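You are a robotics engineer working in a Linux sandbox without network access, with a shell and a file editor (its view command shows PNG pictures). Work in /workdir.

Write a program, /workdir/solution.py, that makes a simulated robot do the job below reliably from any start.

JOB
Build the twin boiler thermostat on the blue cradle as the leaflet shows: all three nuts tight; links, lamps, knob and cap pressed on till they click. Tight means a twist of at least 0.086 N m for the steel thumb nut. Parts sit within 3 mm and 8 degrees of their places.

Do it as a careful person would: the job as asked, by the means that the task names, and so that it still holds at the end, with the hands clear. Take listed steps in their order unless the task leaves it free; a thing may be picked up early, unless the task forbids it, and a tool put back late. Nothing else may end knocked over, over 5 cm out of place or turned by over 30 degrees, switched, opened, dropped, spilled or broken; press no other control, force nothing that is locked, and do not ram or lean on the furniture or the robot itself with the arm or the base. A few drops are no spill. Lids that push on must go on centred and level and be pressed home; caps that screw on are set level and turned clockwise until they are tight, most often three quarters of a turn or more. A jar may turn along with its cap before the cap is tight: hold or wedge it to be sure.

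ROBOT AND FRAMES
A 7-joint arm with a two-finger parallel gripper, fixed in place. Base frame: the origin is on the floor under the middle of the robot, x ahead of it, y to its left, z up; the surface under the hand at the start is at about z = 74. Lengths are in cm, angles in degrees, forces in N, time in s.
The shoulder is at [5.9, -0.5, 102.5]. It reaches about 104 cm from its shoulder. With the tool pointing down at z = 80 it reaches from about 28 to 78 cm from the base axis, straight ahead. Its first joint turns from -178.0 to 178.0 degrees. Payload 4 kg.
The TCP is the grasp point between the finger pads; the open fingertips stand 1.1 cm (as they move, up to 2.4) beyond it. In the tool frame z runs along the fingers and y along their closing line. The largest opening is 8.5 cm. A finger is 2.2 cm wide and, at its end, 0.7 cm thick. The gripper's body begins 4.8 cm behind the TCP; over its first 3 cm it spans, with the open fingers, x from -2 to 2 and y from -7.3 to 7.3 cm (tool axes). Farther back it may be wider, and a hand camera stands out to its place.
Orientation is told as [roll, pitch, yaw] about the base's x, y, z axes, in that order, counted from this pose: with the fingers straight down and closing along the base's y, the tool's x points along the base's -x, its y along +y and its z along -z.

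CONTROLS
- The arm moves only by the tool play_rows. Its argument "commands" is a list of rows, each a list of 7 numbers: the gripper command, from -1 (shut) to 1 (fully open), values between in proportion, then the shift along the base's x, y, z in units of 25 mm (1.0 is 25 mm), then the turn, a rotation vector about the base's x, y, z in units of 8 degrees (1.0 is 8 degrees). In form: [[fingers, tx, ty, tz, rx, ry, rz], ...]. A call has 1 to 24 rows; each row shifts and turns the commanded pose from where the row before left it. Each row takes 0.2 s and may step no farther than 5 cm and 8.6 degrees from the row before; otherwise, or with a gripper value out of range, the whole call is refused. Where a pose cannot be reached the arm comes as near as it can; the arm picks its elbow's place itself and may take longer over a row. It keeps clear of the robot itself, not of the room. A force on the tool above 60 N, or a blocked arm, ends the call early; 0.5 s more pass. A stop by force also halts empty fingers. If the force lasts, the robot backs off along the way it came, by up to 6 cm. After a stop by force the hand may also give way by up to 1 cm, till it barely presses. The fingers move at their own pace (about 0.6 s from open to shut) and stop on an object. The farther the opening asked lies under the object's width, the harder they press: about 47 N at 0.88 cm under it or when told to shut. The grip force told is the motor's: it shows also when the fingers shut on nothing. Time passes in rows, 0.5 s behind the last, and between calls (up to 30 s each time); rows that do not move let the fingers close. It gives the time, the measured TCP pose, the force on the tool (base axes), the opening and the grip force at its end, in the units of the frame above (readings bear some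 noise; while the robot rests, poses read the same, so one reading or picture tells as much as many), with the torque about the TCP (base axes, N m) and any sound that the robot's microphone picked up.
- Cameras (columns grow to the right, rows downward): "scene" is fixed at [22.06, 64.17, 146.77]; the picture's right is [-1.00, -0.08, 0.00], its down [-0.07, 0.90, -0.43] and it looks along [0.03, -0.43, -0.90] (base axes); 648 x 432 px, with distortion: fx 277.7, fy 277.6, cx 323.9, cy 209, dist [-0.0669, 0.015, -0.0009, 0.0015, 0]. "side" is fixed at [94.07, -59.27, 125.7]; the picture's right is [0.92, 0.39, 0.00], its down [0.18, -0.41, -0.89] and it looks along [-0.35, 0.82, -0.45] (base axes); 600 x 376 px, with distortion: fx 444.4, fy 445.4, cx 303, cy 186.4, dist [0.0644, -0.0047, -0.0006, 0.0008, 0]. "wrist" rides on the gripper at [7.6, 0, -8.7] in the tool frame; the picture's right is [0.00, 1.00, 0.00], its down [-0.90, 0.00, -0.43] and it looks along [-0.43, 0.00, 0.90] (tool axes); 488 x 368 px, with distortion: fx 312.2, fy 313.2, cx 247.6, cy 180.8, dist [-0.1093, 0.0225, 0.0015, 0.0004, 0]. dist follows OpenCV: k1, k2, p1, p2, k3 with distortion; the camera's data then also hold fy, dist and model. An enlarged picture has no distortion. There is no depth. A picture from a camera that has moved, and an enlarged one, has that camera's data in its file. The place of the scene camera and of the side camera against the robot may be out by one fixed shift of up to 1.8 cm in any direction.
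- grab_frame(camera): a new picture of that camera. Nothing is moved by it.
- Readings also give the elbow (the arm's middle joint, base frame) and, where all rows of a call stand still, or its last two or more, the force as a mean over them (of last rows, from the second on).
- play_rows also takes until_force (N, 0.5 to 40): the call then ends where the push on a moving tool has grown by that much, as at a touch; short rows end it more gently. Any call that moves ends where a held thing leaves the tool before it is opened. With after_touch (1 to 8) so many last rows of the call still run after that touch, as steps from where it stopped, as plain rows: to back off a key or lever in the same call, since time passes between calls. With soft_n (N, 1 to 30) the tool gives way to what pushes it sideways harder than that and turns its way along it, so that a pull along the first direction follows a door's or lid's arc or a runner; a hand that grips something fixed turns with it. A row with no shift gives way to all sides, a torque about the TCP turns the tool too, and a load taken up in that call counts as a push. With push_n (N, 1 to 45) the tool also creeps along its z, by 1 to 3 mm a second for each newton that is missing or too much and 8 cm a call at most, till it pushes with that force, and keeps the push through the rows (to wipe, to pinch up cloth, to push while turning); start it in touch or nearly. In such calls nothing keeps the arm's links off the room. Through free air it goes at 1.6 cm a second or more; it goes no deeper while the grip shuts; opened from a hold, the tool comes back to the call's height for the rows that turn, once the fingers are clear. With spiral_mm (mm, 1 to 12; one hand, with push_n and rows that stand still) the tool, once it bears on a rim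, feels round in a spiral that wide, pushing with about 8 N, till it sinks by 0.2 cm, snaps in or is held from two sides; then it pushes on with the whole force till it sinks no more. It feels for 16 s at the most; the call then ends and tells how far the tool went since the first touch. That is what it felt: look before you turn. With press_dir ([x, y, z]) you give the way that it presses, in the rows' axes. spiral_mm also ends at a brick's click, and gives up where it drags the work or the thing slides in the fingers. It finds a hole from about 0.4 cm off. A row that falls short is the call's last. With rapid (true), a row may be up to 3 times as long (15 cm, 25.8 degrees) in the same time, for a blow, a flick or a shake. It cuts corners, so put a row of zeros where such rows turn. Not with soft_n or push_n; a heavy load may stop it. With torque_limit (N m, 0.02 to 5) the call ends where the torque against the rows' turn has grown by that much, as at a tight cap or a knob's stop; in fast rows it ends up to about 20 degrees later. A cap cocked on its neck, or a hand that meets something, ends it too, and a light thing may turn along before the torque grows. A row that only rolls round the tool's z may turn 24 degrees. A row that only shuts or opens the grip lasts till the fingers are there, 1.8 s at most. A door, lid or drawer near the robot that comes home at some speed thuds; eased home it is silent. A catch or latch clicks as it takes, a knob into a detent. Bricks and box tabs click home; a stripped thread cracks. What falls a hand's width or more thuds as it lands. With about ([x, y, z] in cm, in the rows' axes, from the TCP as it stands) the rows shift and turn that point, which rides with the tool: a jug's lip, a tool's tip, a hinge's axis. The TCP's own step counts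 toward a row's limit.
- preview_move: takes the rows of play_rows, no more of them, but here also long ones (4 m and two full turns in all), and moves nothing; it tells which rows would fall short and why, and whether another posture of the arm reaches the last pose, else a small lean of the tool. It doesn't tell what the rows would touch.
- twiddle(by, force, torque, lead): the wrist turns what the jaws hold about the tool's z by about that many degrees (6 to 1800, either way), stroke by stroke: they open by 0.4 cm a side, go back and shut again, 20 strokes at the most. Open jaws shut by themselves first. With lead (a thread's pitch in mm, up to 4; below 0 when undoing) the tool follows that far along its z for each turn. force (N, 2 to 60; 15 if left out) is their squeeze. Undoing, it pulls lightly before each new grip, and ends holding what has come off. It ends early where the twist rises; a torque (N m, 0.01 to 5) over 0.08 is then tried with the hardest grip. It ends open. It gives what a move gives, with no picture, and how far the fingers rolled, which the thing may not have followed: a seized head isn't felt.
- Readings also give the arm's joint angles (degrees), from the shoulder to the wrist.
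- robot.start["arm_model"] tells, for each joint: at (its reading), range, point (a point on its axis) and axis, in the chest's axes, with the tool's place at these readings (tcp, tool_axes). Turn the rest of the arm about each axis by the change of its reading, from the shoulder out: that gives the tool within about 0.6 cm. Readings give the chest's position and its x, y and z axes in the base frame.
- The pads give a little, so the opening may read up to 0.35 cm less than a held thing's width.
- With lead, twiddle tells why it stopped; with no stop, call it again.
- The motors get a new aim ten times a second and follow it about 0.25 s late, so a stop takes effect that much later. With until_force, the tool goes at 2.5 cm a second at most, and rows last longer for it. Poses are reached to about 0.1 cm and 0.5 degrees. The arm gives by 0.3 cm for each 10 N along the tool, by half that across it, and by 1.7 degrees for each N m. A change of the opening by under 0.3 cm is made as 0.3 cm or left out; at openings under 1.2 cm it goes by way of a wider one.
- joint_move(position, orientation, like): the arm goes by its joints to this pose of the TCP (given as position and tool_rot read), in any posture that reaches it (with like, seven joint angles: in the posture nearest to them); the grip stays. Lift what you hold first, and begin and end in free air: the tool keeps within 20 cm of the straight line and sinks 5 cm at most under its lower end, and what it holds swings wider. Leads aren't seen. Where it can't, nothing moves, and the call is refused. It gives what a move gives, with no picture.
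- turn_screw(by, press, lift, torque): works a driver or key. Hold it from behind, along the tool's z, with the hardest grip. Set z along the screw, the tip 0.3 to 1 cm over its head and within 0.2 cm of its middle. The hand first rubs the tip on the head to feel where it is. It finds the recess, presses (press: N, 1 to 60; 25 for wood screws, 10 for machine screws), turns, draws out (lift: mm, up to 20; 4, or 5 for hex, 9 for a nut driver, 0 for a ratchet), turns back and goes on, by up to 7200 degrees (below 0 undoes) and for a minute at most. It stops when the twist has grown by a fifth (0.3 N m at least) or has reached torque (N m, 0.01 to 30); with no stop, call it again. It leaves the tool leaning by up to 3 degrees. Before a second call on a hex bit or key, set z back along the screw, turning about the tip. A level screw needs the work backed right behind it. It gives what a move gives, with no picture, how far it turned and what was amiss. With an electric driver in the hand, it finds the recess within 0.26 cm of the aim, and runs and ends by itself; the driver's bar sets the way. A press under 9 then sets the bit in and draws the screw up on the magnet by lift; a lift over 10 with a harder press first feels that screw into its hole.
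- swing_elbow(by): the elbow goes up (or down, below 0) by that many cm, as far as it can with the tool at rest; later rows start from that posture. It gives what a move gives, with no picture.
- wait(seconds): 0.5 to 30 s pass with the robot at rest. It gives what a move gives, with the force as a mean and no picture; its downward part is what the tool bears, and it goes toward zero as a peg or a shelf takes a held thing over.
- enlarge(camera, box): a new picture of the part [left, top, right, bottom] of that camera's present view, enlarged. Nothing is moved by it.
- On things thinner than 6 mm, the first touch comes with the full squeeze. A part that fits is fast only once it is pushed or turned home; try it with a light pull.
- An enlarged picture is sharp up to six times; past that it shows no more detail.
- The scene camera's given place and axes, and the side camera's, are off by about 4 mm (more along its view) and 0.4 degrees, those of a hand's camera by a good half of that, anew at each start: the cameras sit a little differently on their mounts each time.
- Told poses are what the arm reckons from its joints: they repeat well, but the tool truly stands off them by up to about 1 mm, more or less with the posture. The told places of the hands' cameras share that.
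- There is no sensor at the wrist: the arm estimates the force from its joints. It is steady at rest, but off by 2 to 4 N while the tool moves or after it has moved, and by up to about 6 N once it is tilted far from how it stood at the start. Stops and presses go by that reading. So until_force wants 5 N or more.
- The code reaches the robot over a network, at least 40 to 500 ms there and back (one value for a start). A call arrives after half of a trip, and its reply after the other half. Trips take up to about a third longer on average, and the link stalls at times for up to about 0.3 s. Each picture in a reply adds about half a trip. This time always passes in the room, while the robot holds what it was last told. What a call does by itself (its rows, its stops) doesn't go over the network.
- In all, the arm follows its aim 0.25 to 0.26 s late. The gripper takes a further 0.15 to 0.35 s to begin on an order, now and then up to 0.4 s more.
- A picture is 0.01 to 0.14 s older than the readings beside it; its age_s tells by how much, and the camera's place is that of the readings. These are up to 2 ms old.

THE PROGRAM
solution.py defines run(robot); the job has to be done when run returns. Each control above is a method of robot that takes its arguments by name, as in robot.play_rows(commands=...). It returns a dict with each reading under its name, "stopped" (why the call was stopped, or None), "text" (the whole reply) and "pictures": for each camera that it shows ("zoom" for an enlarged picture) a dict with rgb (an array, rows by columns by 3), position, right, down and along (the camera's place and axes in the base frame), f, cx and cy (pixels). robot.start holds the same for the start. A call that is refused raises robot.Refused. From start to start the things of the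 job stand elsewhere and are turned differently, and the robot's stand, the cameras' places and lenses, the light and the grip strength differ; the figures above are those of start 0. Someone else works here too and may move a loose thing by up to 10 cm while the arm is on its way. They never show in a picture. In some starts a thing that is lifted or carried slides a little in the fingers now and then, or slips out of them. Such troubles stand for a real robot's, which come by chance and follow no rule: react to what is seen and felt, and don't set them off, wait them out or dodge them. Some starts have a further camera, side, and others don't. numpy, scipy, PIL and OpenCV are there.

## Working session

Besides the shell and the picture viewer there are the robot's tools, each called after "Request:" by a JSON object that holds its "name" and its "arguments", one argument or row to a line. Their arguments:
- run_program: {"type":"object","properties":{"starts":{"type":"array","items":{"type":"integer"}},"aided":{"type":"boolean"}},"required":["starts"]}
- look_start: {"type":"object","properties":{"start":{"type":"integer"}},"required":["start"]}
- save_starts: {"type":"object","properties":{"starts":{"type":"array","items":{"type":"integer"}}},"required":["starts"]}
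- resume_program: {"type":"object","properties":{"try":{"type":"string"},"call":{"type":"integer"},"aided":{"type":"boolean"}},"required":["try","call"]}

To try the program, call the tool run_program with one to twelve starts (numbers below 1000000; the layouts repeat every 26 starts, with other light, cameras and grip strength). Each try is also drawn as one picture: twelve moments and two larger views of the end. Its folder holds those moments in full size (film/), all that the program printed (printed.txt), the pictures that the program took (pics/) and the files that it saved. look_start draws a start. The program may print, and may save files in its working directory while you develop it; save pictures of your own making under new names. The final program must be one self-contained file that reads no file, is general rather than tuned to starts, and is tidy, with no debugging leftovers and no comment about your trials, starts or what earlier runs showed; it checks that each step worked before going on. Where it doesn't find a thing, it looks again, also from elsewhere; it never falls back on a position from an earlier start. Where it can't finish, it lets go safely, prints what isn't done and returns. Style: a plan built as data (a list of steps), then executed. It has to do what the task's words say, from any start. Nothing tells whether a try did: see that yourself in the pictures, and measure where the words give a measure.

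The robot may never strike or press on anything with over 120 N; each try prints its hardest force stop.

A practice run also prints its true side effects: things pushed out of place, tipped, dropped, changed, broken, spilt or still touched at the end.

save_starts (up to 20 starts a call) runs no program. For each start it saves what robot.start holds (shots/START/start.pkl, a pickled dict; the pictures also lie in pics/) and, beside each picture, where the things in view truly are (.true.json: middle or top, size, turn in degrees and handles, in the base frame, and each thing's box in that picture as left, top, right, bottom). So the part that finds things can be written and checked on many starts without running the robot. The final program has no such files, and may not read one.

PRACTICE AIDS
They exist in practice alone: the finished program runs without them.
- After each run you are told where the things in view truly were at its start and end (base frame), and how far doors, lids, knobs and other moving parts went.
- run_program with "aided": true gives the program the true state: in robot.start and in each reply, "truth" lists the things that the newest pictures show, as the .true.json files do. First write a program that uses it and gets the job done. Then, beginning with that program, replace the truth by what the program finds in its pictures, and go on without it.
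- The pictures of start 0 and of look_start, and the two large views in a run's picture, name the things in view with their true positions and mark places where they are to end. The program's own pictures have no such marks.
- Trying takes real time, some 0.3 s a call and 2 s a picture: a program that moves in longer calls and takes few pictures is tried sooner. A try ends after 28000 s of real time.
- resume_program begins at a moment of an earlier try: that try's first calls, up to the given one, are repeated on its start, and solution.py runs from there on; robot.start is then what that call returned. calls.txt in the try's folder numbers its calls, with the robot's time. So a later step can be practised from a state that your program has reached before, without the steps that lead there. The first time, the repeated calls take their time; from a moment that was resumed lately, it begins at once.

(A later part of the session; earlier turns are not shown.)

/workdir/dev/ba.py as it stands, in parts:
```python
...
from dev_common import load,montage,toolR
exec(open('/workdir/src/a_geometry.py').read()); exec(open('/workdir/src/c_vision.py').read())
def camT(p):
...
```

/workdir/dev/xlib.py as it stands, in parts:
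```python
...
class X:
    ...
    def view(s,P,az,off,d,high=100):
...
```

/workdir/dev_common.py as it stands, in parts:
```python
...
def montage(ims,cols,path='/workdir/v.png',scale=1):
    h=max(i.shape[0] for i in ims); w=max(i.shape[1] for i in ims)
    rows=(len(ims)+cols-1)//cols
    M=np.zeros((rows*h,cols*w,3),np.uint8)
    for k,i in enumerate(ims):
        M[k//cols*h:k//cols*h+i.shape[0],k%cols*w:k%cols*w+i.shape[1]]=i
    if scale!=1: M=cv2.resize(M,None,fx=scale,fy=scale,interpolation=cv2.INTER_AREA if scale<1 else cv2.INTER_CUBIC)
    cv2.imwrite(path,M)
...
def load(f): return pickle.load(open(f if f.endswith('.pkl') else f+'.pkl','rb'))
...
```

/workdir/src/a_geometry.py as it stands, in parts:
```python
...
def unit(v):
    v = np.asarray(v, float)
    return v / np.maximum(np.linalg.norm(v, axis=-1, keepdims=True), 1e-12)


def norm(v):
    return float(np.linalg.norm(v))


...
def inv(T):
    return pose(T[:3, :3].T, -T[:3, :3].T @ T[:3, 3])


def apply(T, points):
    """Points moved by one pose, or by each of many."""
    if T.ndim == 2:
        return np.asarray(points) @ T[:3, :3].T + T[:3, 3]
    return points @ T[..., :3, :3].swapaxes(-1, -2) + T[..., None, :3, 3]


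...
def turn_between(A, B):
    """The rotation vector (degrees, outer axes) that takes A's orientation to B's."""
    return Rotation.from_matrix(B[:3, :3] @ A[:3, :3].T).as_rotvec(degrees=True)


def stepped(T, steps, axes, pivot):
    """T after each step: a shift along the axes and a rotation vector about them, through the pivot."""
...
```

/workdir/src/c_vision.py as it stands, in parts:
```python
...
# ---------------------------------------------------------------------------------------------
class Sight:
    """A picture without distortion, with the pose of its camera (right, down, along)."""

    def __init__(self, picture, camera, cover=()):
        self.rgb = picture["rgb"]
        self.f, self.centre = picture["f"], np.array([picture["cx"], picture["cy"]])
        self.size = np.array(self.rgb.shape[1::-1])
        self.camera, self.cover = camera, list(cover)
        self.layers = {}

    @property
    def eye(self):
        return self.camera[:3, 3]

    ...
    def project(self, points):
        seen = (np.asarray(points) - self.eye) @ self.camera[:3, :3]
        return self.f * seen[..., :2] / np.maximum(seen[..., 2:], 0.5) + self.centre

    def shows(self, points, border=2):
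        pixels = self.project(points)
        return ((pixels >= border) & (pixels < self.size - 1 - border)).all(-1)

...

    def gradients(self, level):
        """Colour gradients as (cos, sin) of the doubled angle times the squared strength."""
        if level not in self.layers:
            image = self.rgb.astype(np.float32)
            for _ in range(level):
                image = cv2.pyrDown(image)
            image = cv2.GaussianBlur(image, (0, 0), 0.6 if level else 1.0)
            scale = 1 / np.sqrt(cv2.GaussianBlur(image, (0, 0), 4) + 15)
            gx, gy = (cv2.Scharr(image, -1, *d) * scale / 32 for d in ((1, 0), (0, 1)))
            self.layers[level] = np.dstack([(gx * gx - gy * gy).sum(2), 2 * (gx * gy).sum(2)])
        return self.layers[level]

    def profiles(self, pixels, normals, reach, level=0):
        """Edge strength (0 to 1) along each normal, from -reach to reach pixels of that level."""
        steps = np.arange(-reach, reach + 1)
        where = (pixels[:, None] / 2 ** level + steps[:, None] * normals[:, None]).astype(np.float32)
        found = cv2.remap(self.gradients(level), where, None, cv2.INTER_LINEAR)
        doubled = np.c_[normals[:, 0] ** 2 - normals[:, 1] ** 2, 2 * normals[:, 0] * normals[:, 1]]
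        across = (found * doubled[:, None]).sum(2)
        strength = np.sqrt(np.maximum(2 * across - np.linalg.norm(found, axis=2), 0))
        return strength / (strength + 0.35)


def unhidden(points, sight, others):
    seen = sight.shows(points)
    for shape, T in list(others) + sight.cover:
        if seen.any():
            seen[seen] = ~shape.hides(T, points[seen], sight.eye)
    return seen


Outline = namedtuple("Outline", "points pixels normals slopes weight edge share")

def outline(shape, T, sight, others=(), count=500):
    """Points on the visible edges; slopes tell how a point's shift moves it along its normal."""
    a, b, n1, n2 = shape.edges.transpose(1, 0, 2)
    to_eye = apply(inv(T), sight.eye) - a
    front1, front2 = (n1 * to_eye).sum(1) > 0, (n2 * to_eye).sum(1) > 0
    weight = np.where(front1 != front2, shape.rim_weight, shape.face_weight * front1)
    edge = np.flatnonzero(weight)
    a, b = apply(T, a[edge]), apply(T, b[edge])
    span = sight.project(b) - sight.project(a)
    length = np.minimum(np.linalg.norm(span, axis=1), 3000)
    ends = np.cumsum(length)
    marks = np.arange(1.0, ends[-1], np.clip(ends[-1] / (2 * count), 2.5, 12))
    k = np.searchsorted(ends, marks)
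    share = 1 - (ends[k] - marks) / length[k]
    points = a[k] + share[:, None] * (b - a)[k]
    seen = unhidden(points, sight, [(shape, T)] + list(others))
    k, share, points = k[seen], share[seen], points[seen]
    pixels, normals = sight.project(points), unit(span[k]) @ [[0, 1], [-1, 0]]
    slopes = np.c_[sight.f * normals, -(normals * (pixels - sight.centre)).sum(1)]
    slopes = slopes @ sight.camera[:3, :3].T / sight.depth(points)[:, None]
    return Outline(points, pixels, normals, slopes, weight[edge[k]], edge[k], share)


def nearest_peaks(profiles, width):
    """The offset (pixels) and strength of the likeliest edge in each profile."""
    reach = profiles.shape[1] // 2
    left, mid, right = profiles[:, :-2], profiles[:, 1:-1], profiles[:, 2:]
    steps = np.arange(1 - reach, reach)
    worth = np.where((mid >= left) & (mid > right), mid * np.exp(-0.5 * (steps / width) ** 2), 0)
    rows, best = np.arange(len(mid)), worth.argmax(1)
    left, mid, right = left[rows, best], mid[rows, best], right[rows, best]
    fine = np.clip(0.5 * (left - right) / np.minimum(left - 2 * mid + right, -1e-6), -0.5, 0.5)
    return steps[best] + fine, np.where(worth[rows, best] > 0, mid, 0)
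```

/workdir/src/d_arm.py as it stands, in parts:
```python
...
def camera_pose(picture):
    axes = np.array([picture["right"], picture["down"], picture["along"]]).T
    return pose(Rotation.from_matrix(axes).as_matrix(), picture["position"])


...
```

```bash
cd /workdir; python3 - <<'E'
s=open('src/c_vision.py').read()
s=s.replace('''class Sight:
    """A picture without distortion, with the pose of its camera (right, down, along)."""

    def __init__(self, picture, camera, cover=()):
        self.rgb = picture["rgb"]
''','''# A colour is the logarithm of red and of blue over green, and its range of log brightness.
COLOURS = {
    "bench": (-0.17, -0.26, 3.9, 5.0), "blue": (-0.4, 0.42, 3.6, 4.9), "red": (0.93, -0.24, 3.7, 4.8),
    "wood": (0.33, -0.55, 4.1, 5.1), "white": (0.03, -0.04, 4.7, 5.6), "steel": (0.02, -0.03, 4.3, 5.6),
    "dark": (0.0, 0.0, 3.5, 4.6), "black": (0.08, -0.03, 2.5, 3.9), "brass": (0.17, -0.8, 3.9, 5.3),
    "copper": (0.5, -0.55, 3.9, 5.1), "pink": (0.48, 0.1, 4.3, 5.2), "cream": (0.1, -0.22, 4.6, 5.4),
    "brown": (0.42, -0.25, 3.8, 4.7), "orange": (0.65, -0.75, 4.1, 4.9), "green": (-0.75, -0.5, 4.0, 5.1),
}


def tones(rgb):
    red, green, blue = np.moveaxis(np.log(rgb + np.float32(8)), -1, 0)
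    return np.stack([red - green, blue - green, (red + green + blue) / 3], -1)


def colour_cast(rgb):
    """How far the bench's green is off its usual tone."""
    pixels = tones(rgb).reshape(-1, 3)
    off = pixels[pixels[:, 2] > 4.2, :2] - COLOURS["bench"][:2]
    near = np.linalg.norm(off, axis=1) < 0.15
    return np.median(off[near], axis=0) if near.sum() > 1000 else np.zeros(2)


class Sight:
    """A picture without distortion, with the pose of its camera (right, down, along)."""

    def __init__(self, picture, camera, cover=(), cast=(0, 0)):
        self.rgb = picture["rgb"]
        self.tones = tones(cv2.GaussianBlur(self.rgb.astype(np.float32), (0, 0), 0.7)) - np.float32([*cast, 0])
''')
s=s.replace('''    def gradients(self, level):''','''    def likeness(self, colour):
        """How like that colour each pixel is, from 0 to 1."""
        if colour not in self.layers:
            a, b, darkest, brightest = COLOURS[colour]
            depth = np.hypot(a, b)
            hue = np.float32([a, b]) / depth if depth else np.float32([1, 0])
            misfit = (((self.tones[..., :2] @ hue - depth) / (0.06 + 0.25 * depth)) ** 2
                      + (self.tones[..., :2] @ [-hue[1], hue[0]] / (0.06 + 0.09 * depth)) ** 2
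                      + ((self.tones[..., 2] - self.tones[..., 2].clip(darkest, brightest)) / 0.15) ** 2)
            self.layers[colour] = (1 / (1 + (misfit / 3) ** 3)).astype(np.float32)
        return self.layers[colour]

    def read(self, layer, points, level=0):
        """A layer's values where the points show; zero outside the picture."""
        where = (self.project(points) / 2 ** level).astype(np.float32)
        return cv2.remap(layer, where, None, cv2.INTER_LINEAR)

    def gradients(self, level):''')
a=s.index('    def profiles'); b=s.index('def unhidden')
s=s[:a]+'''    def edge_strength(self, pixels, normals, level):
        """The strength (0 to 1) of an edge across each normal, at rows of pixels, one for each normal."""
        found = cv2.remap(self.gradients(level), (pixels / 2 ** level).astype(np.float32), None, cv2.INTER_LINEAR)
        nx, ny = normals.T.astype(np.float32)
        across = found[..., 0] * (nx * nx - ny * ny) + found[..., 1] * (2 * nx * ny)
        strength = np.sqrt(np.maximum(2 * across - np.hypot(found[..., 0], found[..., 1]), 0))
        return strength / (strength + 0.35)

    def nearest_edges(self, pixels, normals, width, level):
        """The offset (pixels) along each normal of the likeliest edge, and its strength."""
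        steps = np.arange(-int(2 * width) - 1, int(2 * width) + 2)
        line = self.edge_strength(pixels + 2 ** level * steps[:, None, None] * normals, normals, level).T
        left, mid, right, steps = line[:, :-2], line[:, 1:-1], line[:, 2:], steps[1:-1]
        worth = np.where((mid >= left) & (mid > right), mid * np.exp(-0.5 * (steps / width) ** 2), 0)
        rows, best = np.arange(len(mid)), worth.argmax(1)
        left, mid, right = left[rows, best], mid[rows, best], right[rows, best]
        fine = np.clip(0.5 * (left - right) / np.minimum(left - 2 * mid + right, -1e-6), -0.5, 0.5)
        return (steps[best] + fine) * 2 ** level, np.where(worth[rows, best] > 0, mid, 0)


'''+s[b:s.index('def nearest_peaks')]
s=s.replace('Outline = namedtuple("Outline", "points pixels normals slopes weight edge share")','Outline = namedtuple("Outline", "points pixels normals slopes weight")')
s=s.replace('''    k, share, points = k[seen], share[seen], points[seen]''','''    k, points = k[seen], points[seen]''').replace('weight[edge[k]], edge[k], share)','weight[edge[k]])')
s+='''def surface(shape, T, sight, others=()):
    """Points (own frame) spread over what shows of a shape, and their colours; also the share that shows."""
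    points, normals, colours = shape.skin
    facing = (unit(apply(inv(T), sight.eye) - points) * normals).sum(1) > np.arange(len(points)) % 10 / 10 + 0.05
    points, colours = points[facing], colours[facing]
    seen = unhidden(apply(T, points), sight, [(shape, T)] + list(others))
    return points[seen], colours[seen], seen.mean()


def colour_match(sight, points, colours):
    """The sum of the likenesses, for each row of points."""
    return sum(sight.read(sight.likeness(c), points[:, colours == c]).sum(1) for c in set(colours))


# How far a pose may be off: shifts (cm) along the axes, then turns (degrees) about them.
Leeway = namedtuple("Leeway", "sigma axes", defaults=[np.eye(3)])
Fit = namedtuple("Fit", "pose quality shown information")


def search_pose(shape, T, sights, leeway, others=(), rounds=5):
    """Finds the pose roughly, by drawing poses and narrowing in on those that match best."""
    dice, sigma, pivot = np.random.default_rng(1), np.array(leeway.sigma, float), apply(T, shape.middle)
    mean, spread = np.zeros(6), np.eye(6)
    for _ in range(rounds):
        now = stepped(T, mean * sigma, leeway.axes, pivot)[0]
        views = [(s, outline(shape, now, s, others, 150), *surface(shape, now, s, others)[:2]) for s in sights]
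        views = [view for view in views if len(view[1].points) > 5 and len(view[2]) > 5]
        if not views:
            break
        for _ in range(2):
            draws = dice.multivariate_normal(mean, spread, 200)
            poses = stepped(T, draws * sigma, leeway.axes, pivot)
            edges, colour = 0, 0
            for sight, rim, points, colours in views:
                pixels = sight.project(apply(poses @ inv(now), rim.points))
                blur = min(np.median(pixels.std(0)) / 2, np.ptp(rim.pixels, axis=0).min() / 12)
                level = int(np.log2(np.clip(blur, 1, 8)))
                edges += sight.edge_strength(pixels, rim.normals, level) @ rim.weight
                colour += colour_match(sight, apply(poses, points), colours)
            worth = (edges / sum(v[1].weight.sum() for v in views) + colour / sum(len(v[2]) for v in views)
                     - 0.004 * (draws ** 2).sum(1))
            best = draws[np.argsort(-worth)[:20]]
            spread = 0.7 * (best - mean).T @ (best - mean) / len(best) + 0.15 * spread
            mean = best.mean(0)
    return stepped(T, mean * sigma, leeway.axes, pivot)[0]


def fit_pose(shape, T, sights, leeway, others=(), start=None):
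    """Settles the pose on the nearest edges, within the leeway about T; it may start from elsewhere."""
    pivot, prior = apply(T, shape.middle), np.diag(1 / np.array(leeway.sigma, float) ** 2)
    now, information = T if start is None else start, np.zeros((6, 6))
    for width in (4, 3, 2, 2, 1.5):
        rows = []
        middle = apply(now, shape.middle)
        for sight in sights:
            rim = outline(shape, now, sight, others)
            if len(rim.points) > 5:
                scale = sight.f / sight.depth(middle)
                level = int(width * scale > 150)
                offsets, strength = sight.nearest_edges(rim.pixels, rim.normals, width, level)
                blur = np.hypot(0.3 * width * 2 ** level, 0.008 * scale)
                slopes = np.c_[rim.slopes @ leeway.axes,
                               np.radians(np.cross(rim.points - middle, rim.slopes)) @ leeway.axes]
                rows.append(np.c_[slopes / blur, offsets / blur, strength, rim.weight])
        if not rows:
            return Fit(T, 0.0, 0.0, information)
        slopes, (offsets, strength, weight) = np.vstack(rows)[:, :6], np.vstack(rows)[:, 6:].T
        gone = np.r_[(middle - pivot) @ leeway.axes, turn_between(T, now) @ leeway.axes]
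        trust = strength ** 2 * weight * min(1, 60 / weight.sum())
        step = np.zeros(6)
        for _ in range(5):
            weighted = slopes.T * trust / (1 + ((offsets - slopes @ step) / 1.5) ** 2) ** 2
            information = weighted @ slopes
            step = np.linalg.solve(information + prior, weighted @ offsets - prior @ gone)
        now = stepped(now, step, leeway.axes, middle)[0]
    support = weight @ (np.minimum(strength / 0.5, 1) / (1 + ((offsets - slopes @ step) / 2) ** 4)) / weight.sum()
    faces = [(s, *surface(shape, now, s, others)) for s in sights]
    colour = sum(np.sum(colour_match(s, apply(now, p)[None], c)) for s, p, c, _ in faces)
    colour /= max(sum(len(face[1]) for face in faces), 1)
    return Fit(now, float(np.sqrt(support * colour)), max(face[3] for face in faces), information)


def find_pose(shape, T, sights, leeway, others=()):
    return fit_pose(shape, T, sights, leeway, others, search_pose(shape, T, sights, leeway, others))
'''
open('src/c_vision.py','w').write(s)
E
cat > t.py <<'E'
exec(open('dev/lib.py').read())
D=load('runs/011_start17/survey'); W=[p for p in D if p['tag']=='wide']
cast=colour_cast(W[1]['rgb']); print(cast)
ims=[]
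for p in (W[1],W[6]):
    s=Sight(p,camera_pose(p),cast=cast)
    L=np.array([s.likeness(c) for c in COLOURS]); k=L.argmax(0)
    pal=np.array([(0,60,0),(255,0,0),(0,0,255),(80,140,190),(255,255,255),(200,200,160),(110,110,110),(60,0,60),(0,255,255),(0,90,200),(255,0,255),(170,230,240),(30,50,110),(0,150,255),(0,255,0)])
    ims+=[p['rgb'][...,::-1],(pal[k]*L.max(0)[...,None]).astype(np.uint8)]
montage(ims,2,scale=1.6)
E
python3 t.py
```

```text
[ 0.04 -0.03]
```

View /workdir/v.png

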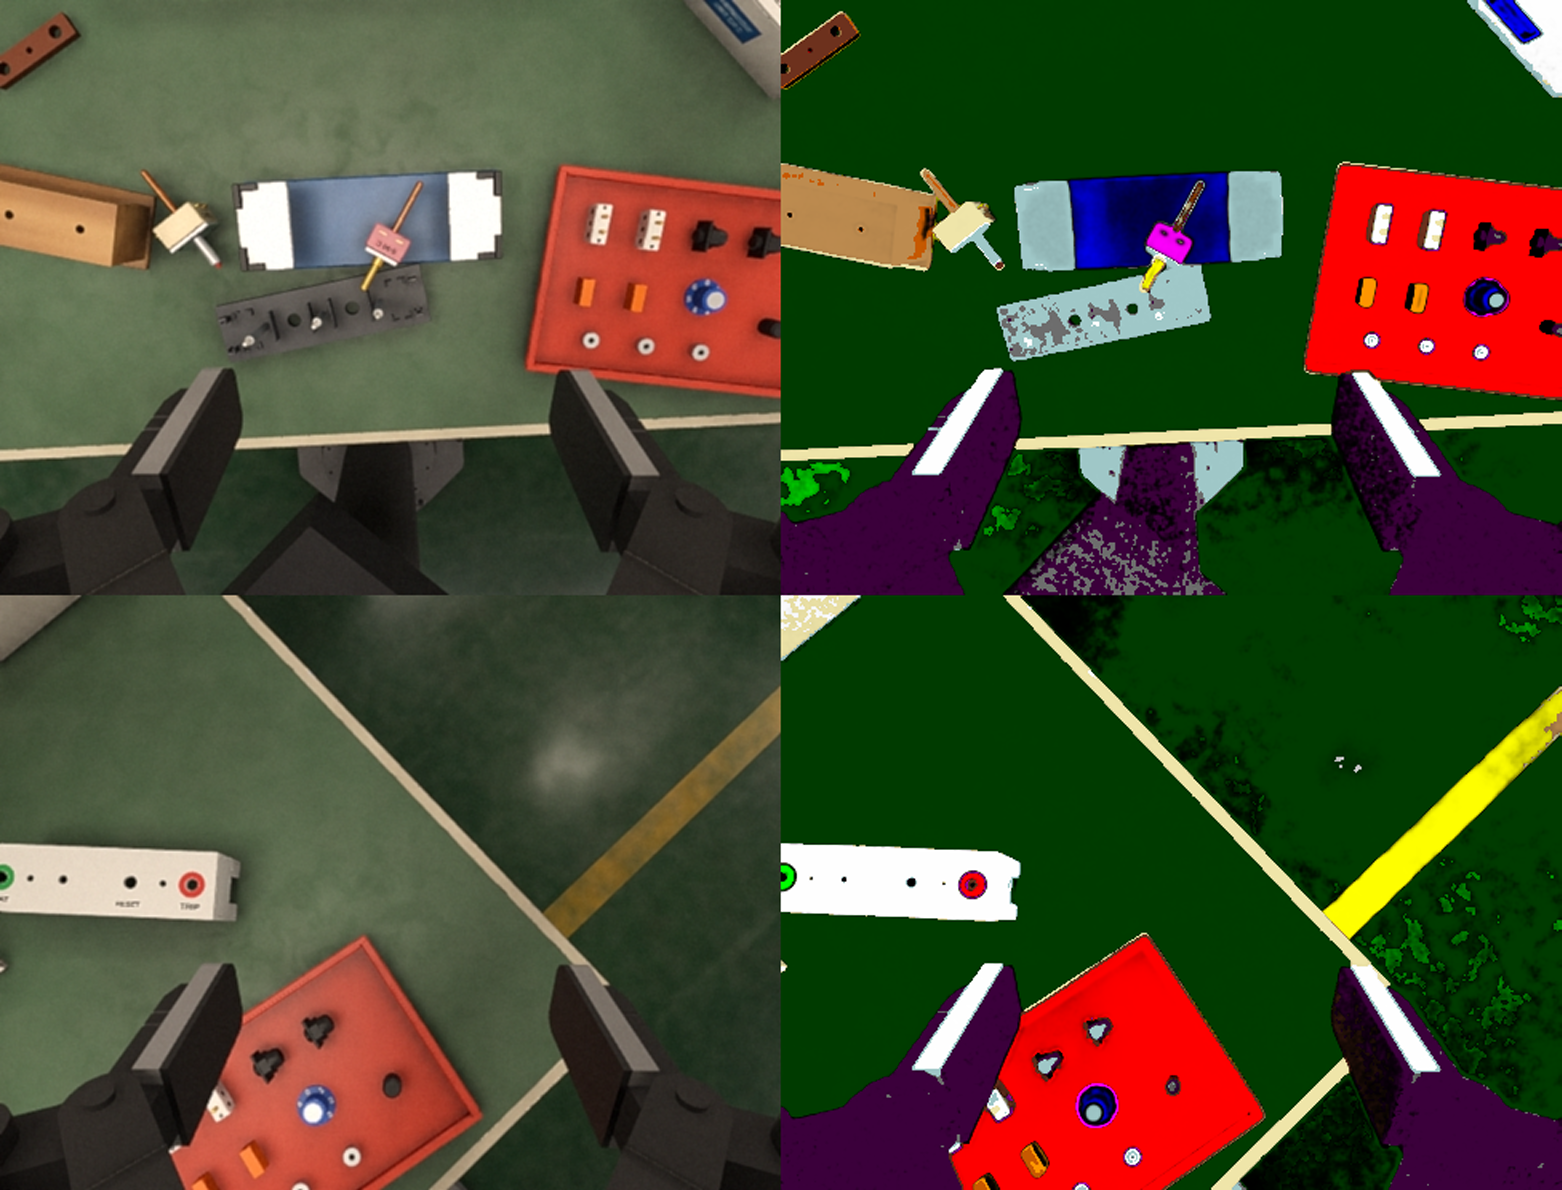

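```bash
cd /workdir; ls; ls src dev; wc -l src/*.py dev/*.py
```

```text
dev
dev_common.py
mont.py
pics
runs
shots
solution.py
src
start0
t.py
v.png
v2.png
dev:
ba.py
lib.py
parts.py
x1.py
x2.py
x3.py
x4.py
xlib.py

src:
a_geometry.py
b_parts.py
c_vision.py
d_arm.py
  223 src/a_geometry.py
  150 src/b_parts.py
  227 src/c_vision.py
   98 src/d_arm.py
   48 dev/ba.py
   20 dev/lib.py
   32 dev/parts.py
   15 dev/x1.py
   24 dev/x2.py
   41 dev/x3.py
   24 dev/x4.py
   88 dev/xlib.py
  990 total
enlarge reply has NO arm readings. run_program output costs ~1.4k tokens per start: ALWAYS try one start before a batch.
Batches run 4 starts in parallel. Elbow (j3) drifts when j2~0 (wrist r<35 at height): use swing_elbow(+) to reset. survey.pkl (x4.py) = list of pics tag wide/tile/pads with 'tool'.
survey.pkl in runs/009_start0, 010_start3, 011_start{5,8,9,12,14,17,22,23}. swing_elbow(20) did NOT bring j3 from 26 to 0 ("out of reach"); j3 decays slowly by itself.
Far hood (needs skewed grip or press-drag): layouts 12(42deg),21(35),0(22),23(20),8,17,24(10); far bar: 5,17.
```

```bash
cd /workdir; cat src/a_geometry.py src/b_parts.py
```

```text
import functools
import itertools
from collections import namedtuple

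import cv2
import numpy as np
from scipy.spatial import ConvexHull
from scipy.spatial.transform import Rotation

# ---------------------------------------------------------------------------------------------
# Poses (4 x 4 matrices, cm) and shapes (unions of convex solids)
# ---------------------------------------------------------------------------------------------
X, Y, Z = np.eye(3)


def unit(v):
    v = np.asarray(v, float)
    return v / np.maximum(np.linalg.norm(v, axis=-1, keepdims=True), 1e-12)


def norm(v):
    return float(np.linalg.norm(v))


def pose(rot=None, at=(0, 0, 0)):
    T = np.eye(4)
    T[:3, 3] = at
    if rot is not None:
        T[:3, :3] = rot
    return T


def shift(x=0.0, y=0.0, z=0.0):
    return pose(at=(x, y, z))


def turn(axis, degrees):
    return pose(cv2.Rodrigues(unit(axis) * np.radians(degrees))[0])


def inv(T):
    return pose(T[:3, :3].T, -T[:3, :3].T @ T[:3, 3])


def apply(T, points):
    """Points moved by one pose, or by each of many."""
    if T.ndim == 2:
        return np.asarray(points) @ T[:3, :3].T + T[:3, 3]
    return points @ T[..., :3, :3].swapaxes(-1, -2) + T[..., None, :3, 3]


def moved(T, by):
    return pose(T[:3, :3], T[:3, 3] + by)


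def turn_between(A, B):
    """The rotation vector (degrees, outer axes) that takes A's orientation to B's."""
    return Rotation.from_matrix(B[:3, :3] @ A[:3, :3].T).as_rotvec(degrees=True)


def stepped(T, steps, axes, pivot):
    """T after each step: a shift along the axes and a rotation vector about them, through the pivot."""
    steps = np.atleast_2d(steps)
    R = Rotation.from_rotvec(steps[:, 3:] @ axes.T, degrees=True).as_matrix()
    poses = np.tile(np.eye(4), (len(steps), 1, 1))
    poses[:, :3, :3] = R @ T[:3, :3]
    poses[:, :3, 3] = R @ (T[:3, 3] - pivot) + pivot + steps[:, :3] @ axes.T
    return poses


def spun(T, rotvec, about):
    """T turned by a rotation vector (degrees, outer axes) about a point."""
    R = cv2.Rodrigues(np.radians(np.asarray(rotvec, float)))[0]
    return pose(R @ T[:3, :3], R @ (T[:3, 3] - about) + about)


def swing(a, b):
    """The smallest rotation vector (degrees) that takes direction a to direction b."""
    axis = np.cross(a, b)
    if norm(axis) < 1e-6 and np.dot(a, b) < 0:
        axis = np.cross(a, X if abs(a[0]) < 0.9 else Y)
    return unit(axis) * angle(a, b)


def angle(a, b):
    return float(np.degrees(np.arccos(np.clip(np.dot(unit(a), unit(b)), -1, 1))))


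def heading(v):
    return float(np.degrees(np.arctan2(v[1], v[0])))


def wrap(degrees, period=360.0):
    return (degrees + period / 2) % period - period / 2


class Solid:
    """A convex solid lofted through rings of points, each counter-clockwise about the loft.

    A bevelled solid has a core, whose edges run along the middle of the bevels.
    """

    def __init__(self, colour, rings, core=None):
        self.colour, self.core = colour, core
        self.rings = rings = np.asarray(rings, float)
        after = np.roll(rings, -1, axis=1)
        sides = unit(np.cross((after - rings)[:-1] + (after - rings)[1:],
                              np.diff(rings + after, axis=0)))
        cap = np.broadcast_to(unit(np.cross(rings[0], after[0]).sum(0)), rings[:1].shape)
        faces = np.concatenate([-cap, sides, cap])
        self.edges = np.concatenate([
            np.stack([rings, after, faces[:-1], faces[1:]], 2).reshape(-1, 4, 3),
            np.stack([rings[:-1], rings[1:], np.roll(sides, 1, axis=1), sides], 2).reshape(-1, 4, 3)])
        self.points = rings.reshape(-1, 3)
        normals = np.concatenate([-cap[0, :1], cap[0, :1], sides.reshape(-1, 3)])
        self.planes = np.c_[normals, (normals @ self.points.T).max(1)]

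    def placed(self, T):
        return Solid(self.colour, apply(T, self.rings), self.core and self.core.placed(T))


def block(colour, xs, ys, zs, bevel=0.0):
    """A box; a single number stands for a range that is symmetric about zero."""
    (x0, x1), (y0, y1), (z0, z1) = [sorted(r) if np.ndim(r) else (-r, r) for r in (xs, ys, zs)]

    def ring(z, inset, cut=0.0):
        a, b, c, d = x0 + inset, x1 - inset, y0 + inset, y1 - inset
        if not cut:
            return [(a, c, z), (b, c, z), (b, d, z), (a, d, z)]
        return [(a + cut, c, z), (b - cut, c, z), (b, c + cut, z), (b, d - cut, z),
                (b - cut, d, z), (a + cut, d, z), (a, d - cut, z), (a, c + cut, z)]

    core = Solid(colour, [ring(z0 + bevel / 2, bevel / 2), ring(z1 - bevel / 2, bevel / 2)])
    if not bevel:
        return core
    return Solid(colour, [ring(z0, bevel, 0.002), ring(z0 + bevel, 0, bevel),
                          ring(z1 - bevel, 0, bevel), ring(z1, bevel, 0.002)], core)


def circle(radius, z, at=(0, 0), sides=20, phase=0.0):
    """A round outline, or with 12 sides or fewer a polygon with its corners on that radius."""
    t = np.arange(sides) * 2 * np.pi / sides + np.radians(phase)
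    if sides > 12:
        radius = radius * (1 + (np.pi / sides) ** 2 / 3)
    return np.c_[at[0] + radius * np.cos(t), at[1] + radius * np.sin(t), np.full(sides, z)]


def rod(colour, profile, at=(0, 0), sides=20, phase=0.0):
    """A solid of revolution about z from (radius, z) pairs."""
    return Solid(colour, [circle(r, z, at, sides, phase) for r, z in profile])


def mark(outline, normal=Z):
    """The edges of a hole or a print on a face."""
    outline = np.asarray(outline, float)
    normals = np.broadcast_to(np.asarray(normal, float), outline.shape)
    return np.stack([outline, np.roll(outline, -1, axis=0), normals, normals], 1)


class Shape:
    """Solids, with the edges that a camera can see and the planes that bound them."""

    def __init__(self, solids, marks=(), faint=()):
        self.solids = list(solids) + list(faint)
        groups = [(s.edges, 1.0, 0.0 if s.core else 1.0) for s in solids]
        groups += [(s.core.edges, 0.0, 0.3) for s in solids if s.core] + [(m, 0.0, 1.0) for m in marks]
        self.edges = np.concatenate([g[0] for g in groups])
        self.rim_weight, self.face_weight = (
            np.concatenate([np.full(len(g[0]), g[k]) for g in groups]) for k in (1, 2))
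        bend = (self.edges[:, 2] * self.edges[:, 3]).sum(1)
        self.face_weight[(bend > np.cos(np.radians(52))) & (self.rim_weight > 0)] = 0
        self.planes = np.concatenate([s.planes for s in self.solids]).astype(np.float32)
        self.first_plane = np.cumsum([0] + [len(s.planes) for s in self.solids[:-1]])
        self.points = np.concatenate([s.points for s in self.solids])
        self.low, self.high = self.points.min(0), self.points.max(0)
        self.middle = (self.low + self.high) / 2
        self.radius = np.linalg.norm(self.points - self.middle, axis=1).max()

    def skin(self):
        """Points spread over the outer surface, with their normals and colours."""
        hulls = [ConvexHull(s.points) for s in self.solids]
        corners = np.concatenate([h.points[h.simplices] for h in hulls])
        normals = np.concatenate([h.equations[:, :3] for h in hulls])
        colours = np.concatenate([[s.colour] * len(h.simplices) for s, h in zip(self.solids, hulls)])
        areas = np.linalg.norm(np.cross(corners[:, 1] - corners[:, 0], corners[:, 2] - corners[:, 0]), axis=1)
        for colour in set(colours):
            areas[colours == colour] /= np.sqrt(areas[colours == colour].sum())
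        dice = np.random.default_rng(0)
        k = dice.choice(len(areas), 1200, p=areas / areas.sum())
        points = np.einsum("nc,nci->ni", dice.dirichlet([1, 1, 1], len(k)), corners[k])
        outer = self.distance(points + 0.01 * normals[k]) > 0
        return points[outer], normals[k][outer], colours[k][outer]

    def wire(self):
        """Points along all edges, close enough together to show where the shape meets another."""
        a, b = self.edges[:, 0], self.edges[:, 1]
        counts = (np.linalg.norm(b - a, axis=1) / 0.3).astype(int) + 1
        points = np.concatenate([np.linspace(p, q, n + 1) for p, q, n in zip(a, b, counts)])
        return points[np.unique((points / 0.15).round(), axis=0, return_index=True)[1]]

    def hides(self, T, points, eye, skin=0.02):
        """Which points are hidden from the eye by this shape at pose T."""
        back = inv(T)
        points, eye = apply(back, points), apply(back, eye)
        rays = eye - points
        share = np.clip(((self.middle - points) * rays).sum(1) / (rays * rays).sum(1), 0, 1)
        near = np.linalg.norm(points + share[:, None] * rays - self.middle, axis=1) < self.radius
        hidden = np.zeros(len(points), bool)
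        if near.any():
            room = self.planes[:, 3:] - skin - self.planes[:, :3] @ points[near].T.astype(np.float32)
            rate = self.planes[:, :3] @ rays[near].T.astype(np.float32)
            cross = room / np.where(rate == 0, 1e-9, rate)
            enter = np.maximum.reduceat(np.where(rate < 0, cross, 0), self.first_plane)
            leave = np.minimum.reduceat(np.where(rate >= 0, cross, 1), self.first_plane)
            hidden[near] = (np.maximum(enter, 0) < np.minimum(leave, 1)).any(0)
        return hidden

    def distance(self, points):
        """The distance of points (own frame) from the surface; near corners it comes out less."""
        beyond = self.planes[:, :3] @ points.T.astype(np.float32) - self.planes[:, 3:]
        return np.maximum.reduceat(beyond, self.first_plane).min(0)
# ---------------------------------------------------------------------------------------------
# The things on the bench and the hand. x runs along the cradle, z up from a thing's seat.
# ---------------------------------------------------------------------------------------------
TABLE = 74.0
BOTH = (-1, 1)
CORNERS = list(itertools.product(BOTH, BOTH))


def loft(colour, sections):
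    """A solid through rectangles, given with rising z as (z, x range, y range)."""
    return Solid(colour, [block(colour, xs, ys, (z, z + 1)).rings[0] for z, xs, ys in sections])


def fingertip(opening):
    """How far the fingertips stand beyond the TCP."""
    return np.sqrt(5.75 ** 2 - (opening / 2 - 0.57) ** 2) - 3.37


def pads(opening):
    tip = fingertip(opening)
    arc = [(0.61 + 0.49 * np.cos(a), tip - 0.49 + 0.49 * np.sin(a)) for a in np.radians(range(0, 91, 30))]
    face = [(-1.1, tip - 3.75)] + [(-x, z) for x, z in arc] + arc[::-1] + [(1.1, tip - 3.75)]
    pad = Solid("dark", [[(x, opening / 2 + y, z) for x, z in face] for y in (0.02, 0.68)])
    return [pad, pad.placed(turn(Z, 180))]


def fingers(opening):
    """The fingers behind their pads, and the palm."""
    tip, gap = fingertip(opening), opening / 2
    crank = np.radians(33.3) - np.arcsin((gap - 0.57) / 5.75)
    knee, knee_z = 3.76 + 3.17 * np.cos(crank), 3.17 * np.sin(crank) - 8.39
    finger = [loft("black", [(tip - 4.9, 1.1, (gap + 0.2, gap + 3.1)), (tip - 0.65, 0.75, (gap + 0.6, gap + 1.3))]),
              loft("black", [(-9.5, 1.95, (0.7, knee - 0.5)), (knee_z, 1.95, (0.7, knee)),
                             (tip - 3.9, 1.45, (gap + 0.15, gap + 2.7))])]
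    palm = loft("black", [(-10.4, 1.95, 4.2), (-7.2, 1.95, 4.2), (-4.85, 1.9, 1.8)])
    return finger + [s.placed(turn(Z, 180)) for s in finger] + [palm]


WRIST = [rod("black", [(4.5, -35), (4.5, -14), (4.0, -10.2)], sides=10),
         block("black", (-5.4, -2.9), 1.7, (-12.3, -8.4)), block("white", (0, 8), 4.6, (-17.2, -13.4)),
         loft("black", [(-13.0, (3, 8), 1.0), (-10.3, (6.2, 10.0), 2.4), (-8.2, (7.7, 8.9), 2.4)])]


@functools.lru_cache(maxsize=None)
def hand_shape(opening, with_pads=True, with_wrist=True):
    return Shape(fingers(opening) + pads(opening) * with_pads + WRIST * with_wrist)


def cradle_shape():
    solids = [block("blue", 12.02, 4.04, (0, 0.8), 0.12)]
    for s in BOTH:
        solids += [block("blue", (8.0 * s, 9.25 * s), 3.0, (0.7, 5.3)),
                   block("white", (6.68 * s, 10.87 * s), 3.55, (5.25, 6.02))]
    for s, t in CORNERS:
        solids += [block("black", (10.3 * s, 10.86 * s), (1.57 * t, 3.56 * t), (6.0, 6.7)),
                   block("black", (8.94 * s, 10.4 * s), (2.98 * t, 3.56 * t), (6.0, 6.7))]
    return Shape(solids)


def rack_shape():
    walls = [block("wood", (x - 0.5, x + 0.5), 2.885, (0.4, 5.1)) for x in (-13.9, 0, 13.9)]
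    holes = [(-12, 0.51), (-8, 0.51), (-3.6, 0.66), (0.8, 0.66), (5.8, 0.36), (11.6, 0.36)]
    return Shape([block("wood", 14.4, 2.885, (5.0, 6.18)), block("wood", 14.76, 3.55, (0, 0.5))],
                 [mark(circle(r, 6.18, (x, 0))) for x, r in holes], walls)


def tray_shape():
    return Shape([block("red", 14.43, 9.93, (0, 0.4))]
                 + [block("red", 14.43, (9.08 * s, 9.93 * s), (0.3, 1.35)) for s in BOTH]
                 + [block("red", (13.6 * s, 14.43 * s), 9.93, (0.3, 1.35)) for s in BOTH])


def leaflet_shape():
    return Shape([block("white", 21.0, (0, 0.4), (0, 33.0)).placed(turn(X, -22))],
                 faint=[block("white", 21.0, (0.5, 19.0), (0, 0.4))])


def stud(x, radius, shoulder, top):
    return [rod("steel", [(radius, 0.9), (radius, shoulder)], (x, 0), 16),
            rod("steel", [(0.247, shoulder - 0.1), (0.247, top - 0.148), (0.153, top)], (x, 0), 16)]


def plate_shape():
    low = [block("dark", (x * s - 0.12, x * s + 0.12), 1.5, (0.9, 2.2)) for x in (1.03, 4.77) for s in BOTH]
    for s, t in CORNERS:
        low += [block("dark", (6.54 * s, 8.54 * s), (1.35 * t, 2.11 * t), (0.9, 1.48)),
                block("dark", (8.835 * s, 9.635 * s), (1.24 * t, 1.86 * t), (0.9, 2.4))]
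    return Shape([block("dark", 10.17, 2.888, (0, 0.972))] + stud(0, 0.357, 4.4, 6.105)
                 + stud(-5.71, 0.4, 6.2, 7.4) + stud(5.71, 0.4, 6.2, 7.4),
                 [mark(circle(0.683, 0.972, (2.9 * s, 0))) for s in BOTH], low)


def sleeve_shape():
    return Shape([rod("brass", [(0.5, 0), (0.59, 0.12), (0.59, 5.3)]),
                  rod("brass", [(0.993, 5.2), (0.993, 6.04), (0.948, 6.08)], sides=6)],
                 [mark(circle(0.507, 6.08, sides=6))])


def gland_shape():
    round_parts = [rod("black", [(0.56, -0.656), (0.693, -0.506), (0.693, 0)]),
                   rod("black", [(1.158, 0), (1.158, 0.955)], sides=6, phase=30),
                   rod("black", [(0.885, 0.5), (0.885, 1.9), (0.45, 2.05)])]
    return Shape([block("black", 0.148, 1.49, (0, 2.0), 0.05)]
                 + [s.placed(shift(z=1) @ turn(Y, 90)) for s in round_parts])


def terminal_shape():
    pins = [rod("brass", [(0.2, 1.0), (0.2, 2.49), (0.11, 2.6)], (0, 0.7 * s), 14) for s in BOTH]
    ports = [mark(apply(shift(0.708 * s, y, 0.99) @ turn(Y, 90), circle(0.25, 0, sides=14)), s * X)
             for s in BOTH for y in (-1.1, 0, 1.1)]
    return Shape([block("white", 0.708, 1.806, (0, 1.8), 0.1)] + pins,
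                 ports + [mark(circle(0.186, 1.8, (0, 1.5 * s), 14)) for s in BOTH])


def thermostat_shape(colour, stem):
    return Shape([block(colour, 1.7, 2.1, (0, 2.2), 0.11), block("steel", 1.5, 2.15, (2.2, 2.6), 0.04),
                  rod("copper", [(0.18, -4.95), (0.295, -4.8), (0.295, 0.1)], sides=16)] + stem)


def hood_shape():
    holes = [(-8.2, 0.51), (-5.7, 0.29), (-2.9, 0.38), (2.9, 0.568), (5.7, 0.29), (8.2, 0.51)]
    label = [(-3.9, -2.9, 1.7), (3.9, -2.9, 1.7), (3.9, -2.9, 3.87), (-3.9, -2.9, 3.87)]
    rings = [rod(colour, [(1.14, 5.58), (1.14, 5.602)], (x, 0)) for colour, x in (("green", -8.2), ("red", 8.2))]
    return Shape([block("white", 10.2, 2.9, (0, 5.6))] + rings,
                 [mark(circle(r, 5.602, (x, 0))) for x, r in holes] + [mark(label, -Y)])


def lamp_shape(colour):
    return Shape([rod(colour, [(0.735, 0.2), (0.735, 1.08), (0.505, 1.32)]), rod("steel", [(0.81, 0), (0.81, 0.24)]),
                  rod("black", [(0.35, -1.0), (0.45, -0.85), (0.45, 0.1)])])


SHAPES = {
    "cradle": cradle_shape(), "rack": rack_shape(), "tray": tray_shape(), "leaflet": leaflet_shape(),
    "plate": plate_shape(), "sleeve": sleeve_shape(), "gland": gland_shape(), "terminal": terminal_shape(),
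    "link": Shape([block("orange", 0.553, 1.3, (0, 1.47))]),
    "control": thermostat_shape("pink", [rod("brass", [(0.5, 2), (0.5, 3.42), (0.44, 3.48)]),
                                         rod("brass", [(0.3, 2), (0.3, 5.93), (0.2, 6.05)], sides=16)]),
    "limiter": thermostat_shape("cream", [rod("steel", [(0.5, 2), (0.5, 5.4), (0.44, 5.46)]),
                                          rod("red", [(0.224, 5), (0.224, 5.93)], sides=14)]),
    "bar": Shape([block("brown", 4.4, 1.0, (0, 0.79))],
                 [mark(circle(r, z, (x, 0)), s * Z) for x, r in ((-2.9, 0.574), (0, 0.293), (2.9, 0.574))
                  for z, s in ((0, -1), (0.79, 1))]),
    "nut": Shape([rod("steel", [(0.75, 0), (0.79, 0.04), (0.79, 0.94), (0.75, 0.98)])],
                 [mark(circle(0.28, 0.98, sides=14)), mark(circle(0.28, 0, sides=14), -Z)]),
    "hood": hood_shape(), "green lamp": lamp_shape("green"), "red lamp": lamp_shape("red"),
    "knob": Shape([rod("blue", [(1.8, 0), (1.8, 0.247)], sides=28), rod("blue", [(1.19, 0.1), (1.19, 1.77), (1.0, 1.93)]),
                   rod("white", [(0.805, 1.91), (0.805, 1.932)])]),
    "cap": Shape([rod("black", [(0.887, 0), (0.887, 1.66), (0.678, 1.88)])], [mark(circle(0.678, 1.88))]),
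}
```

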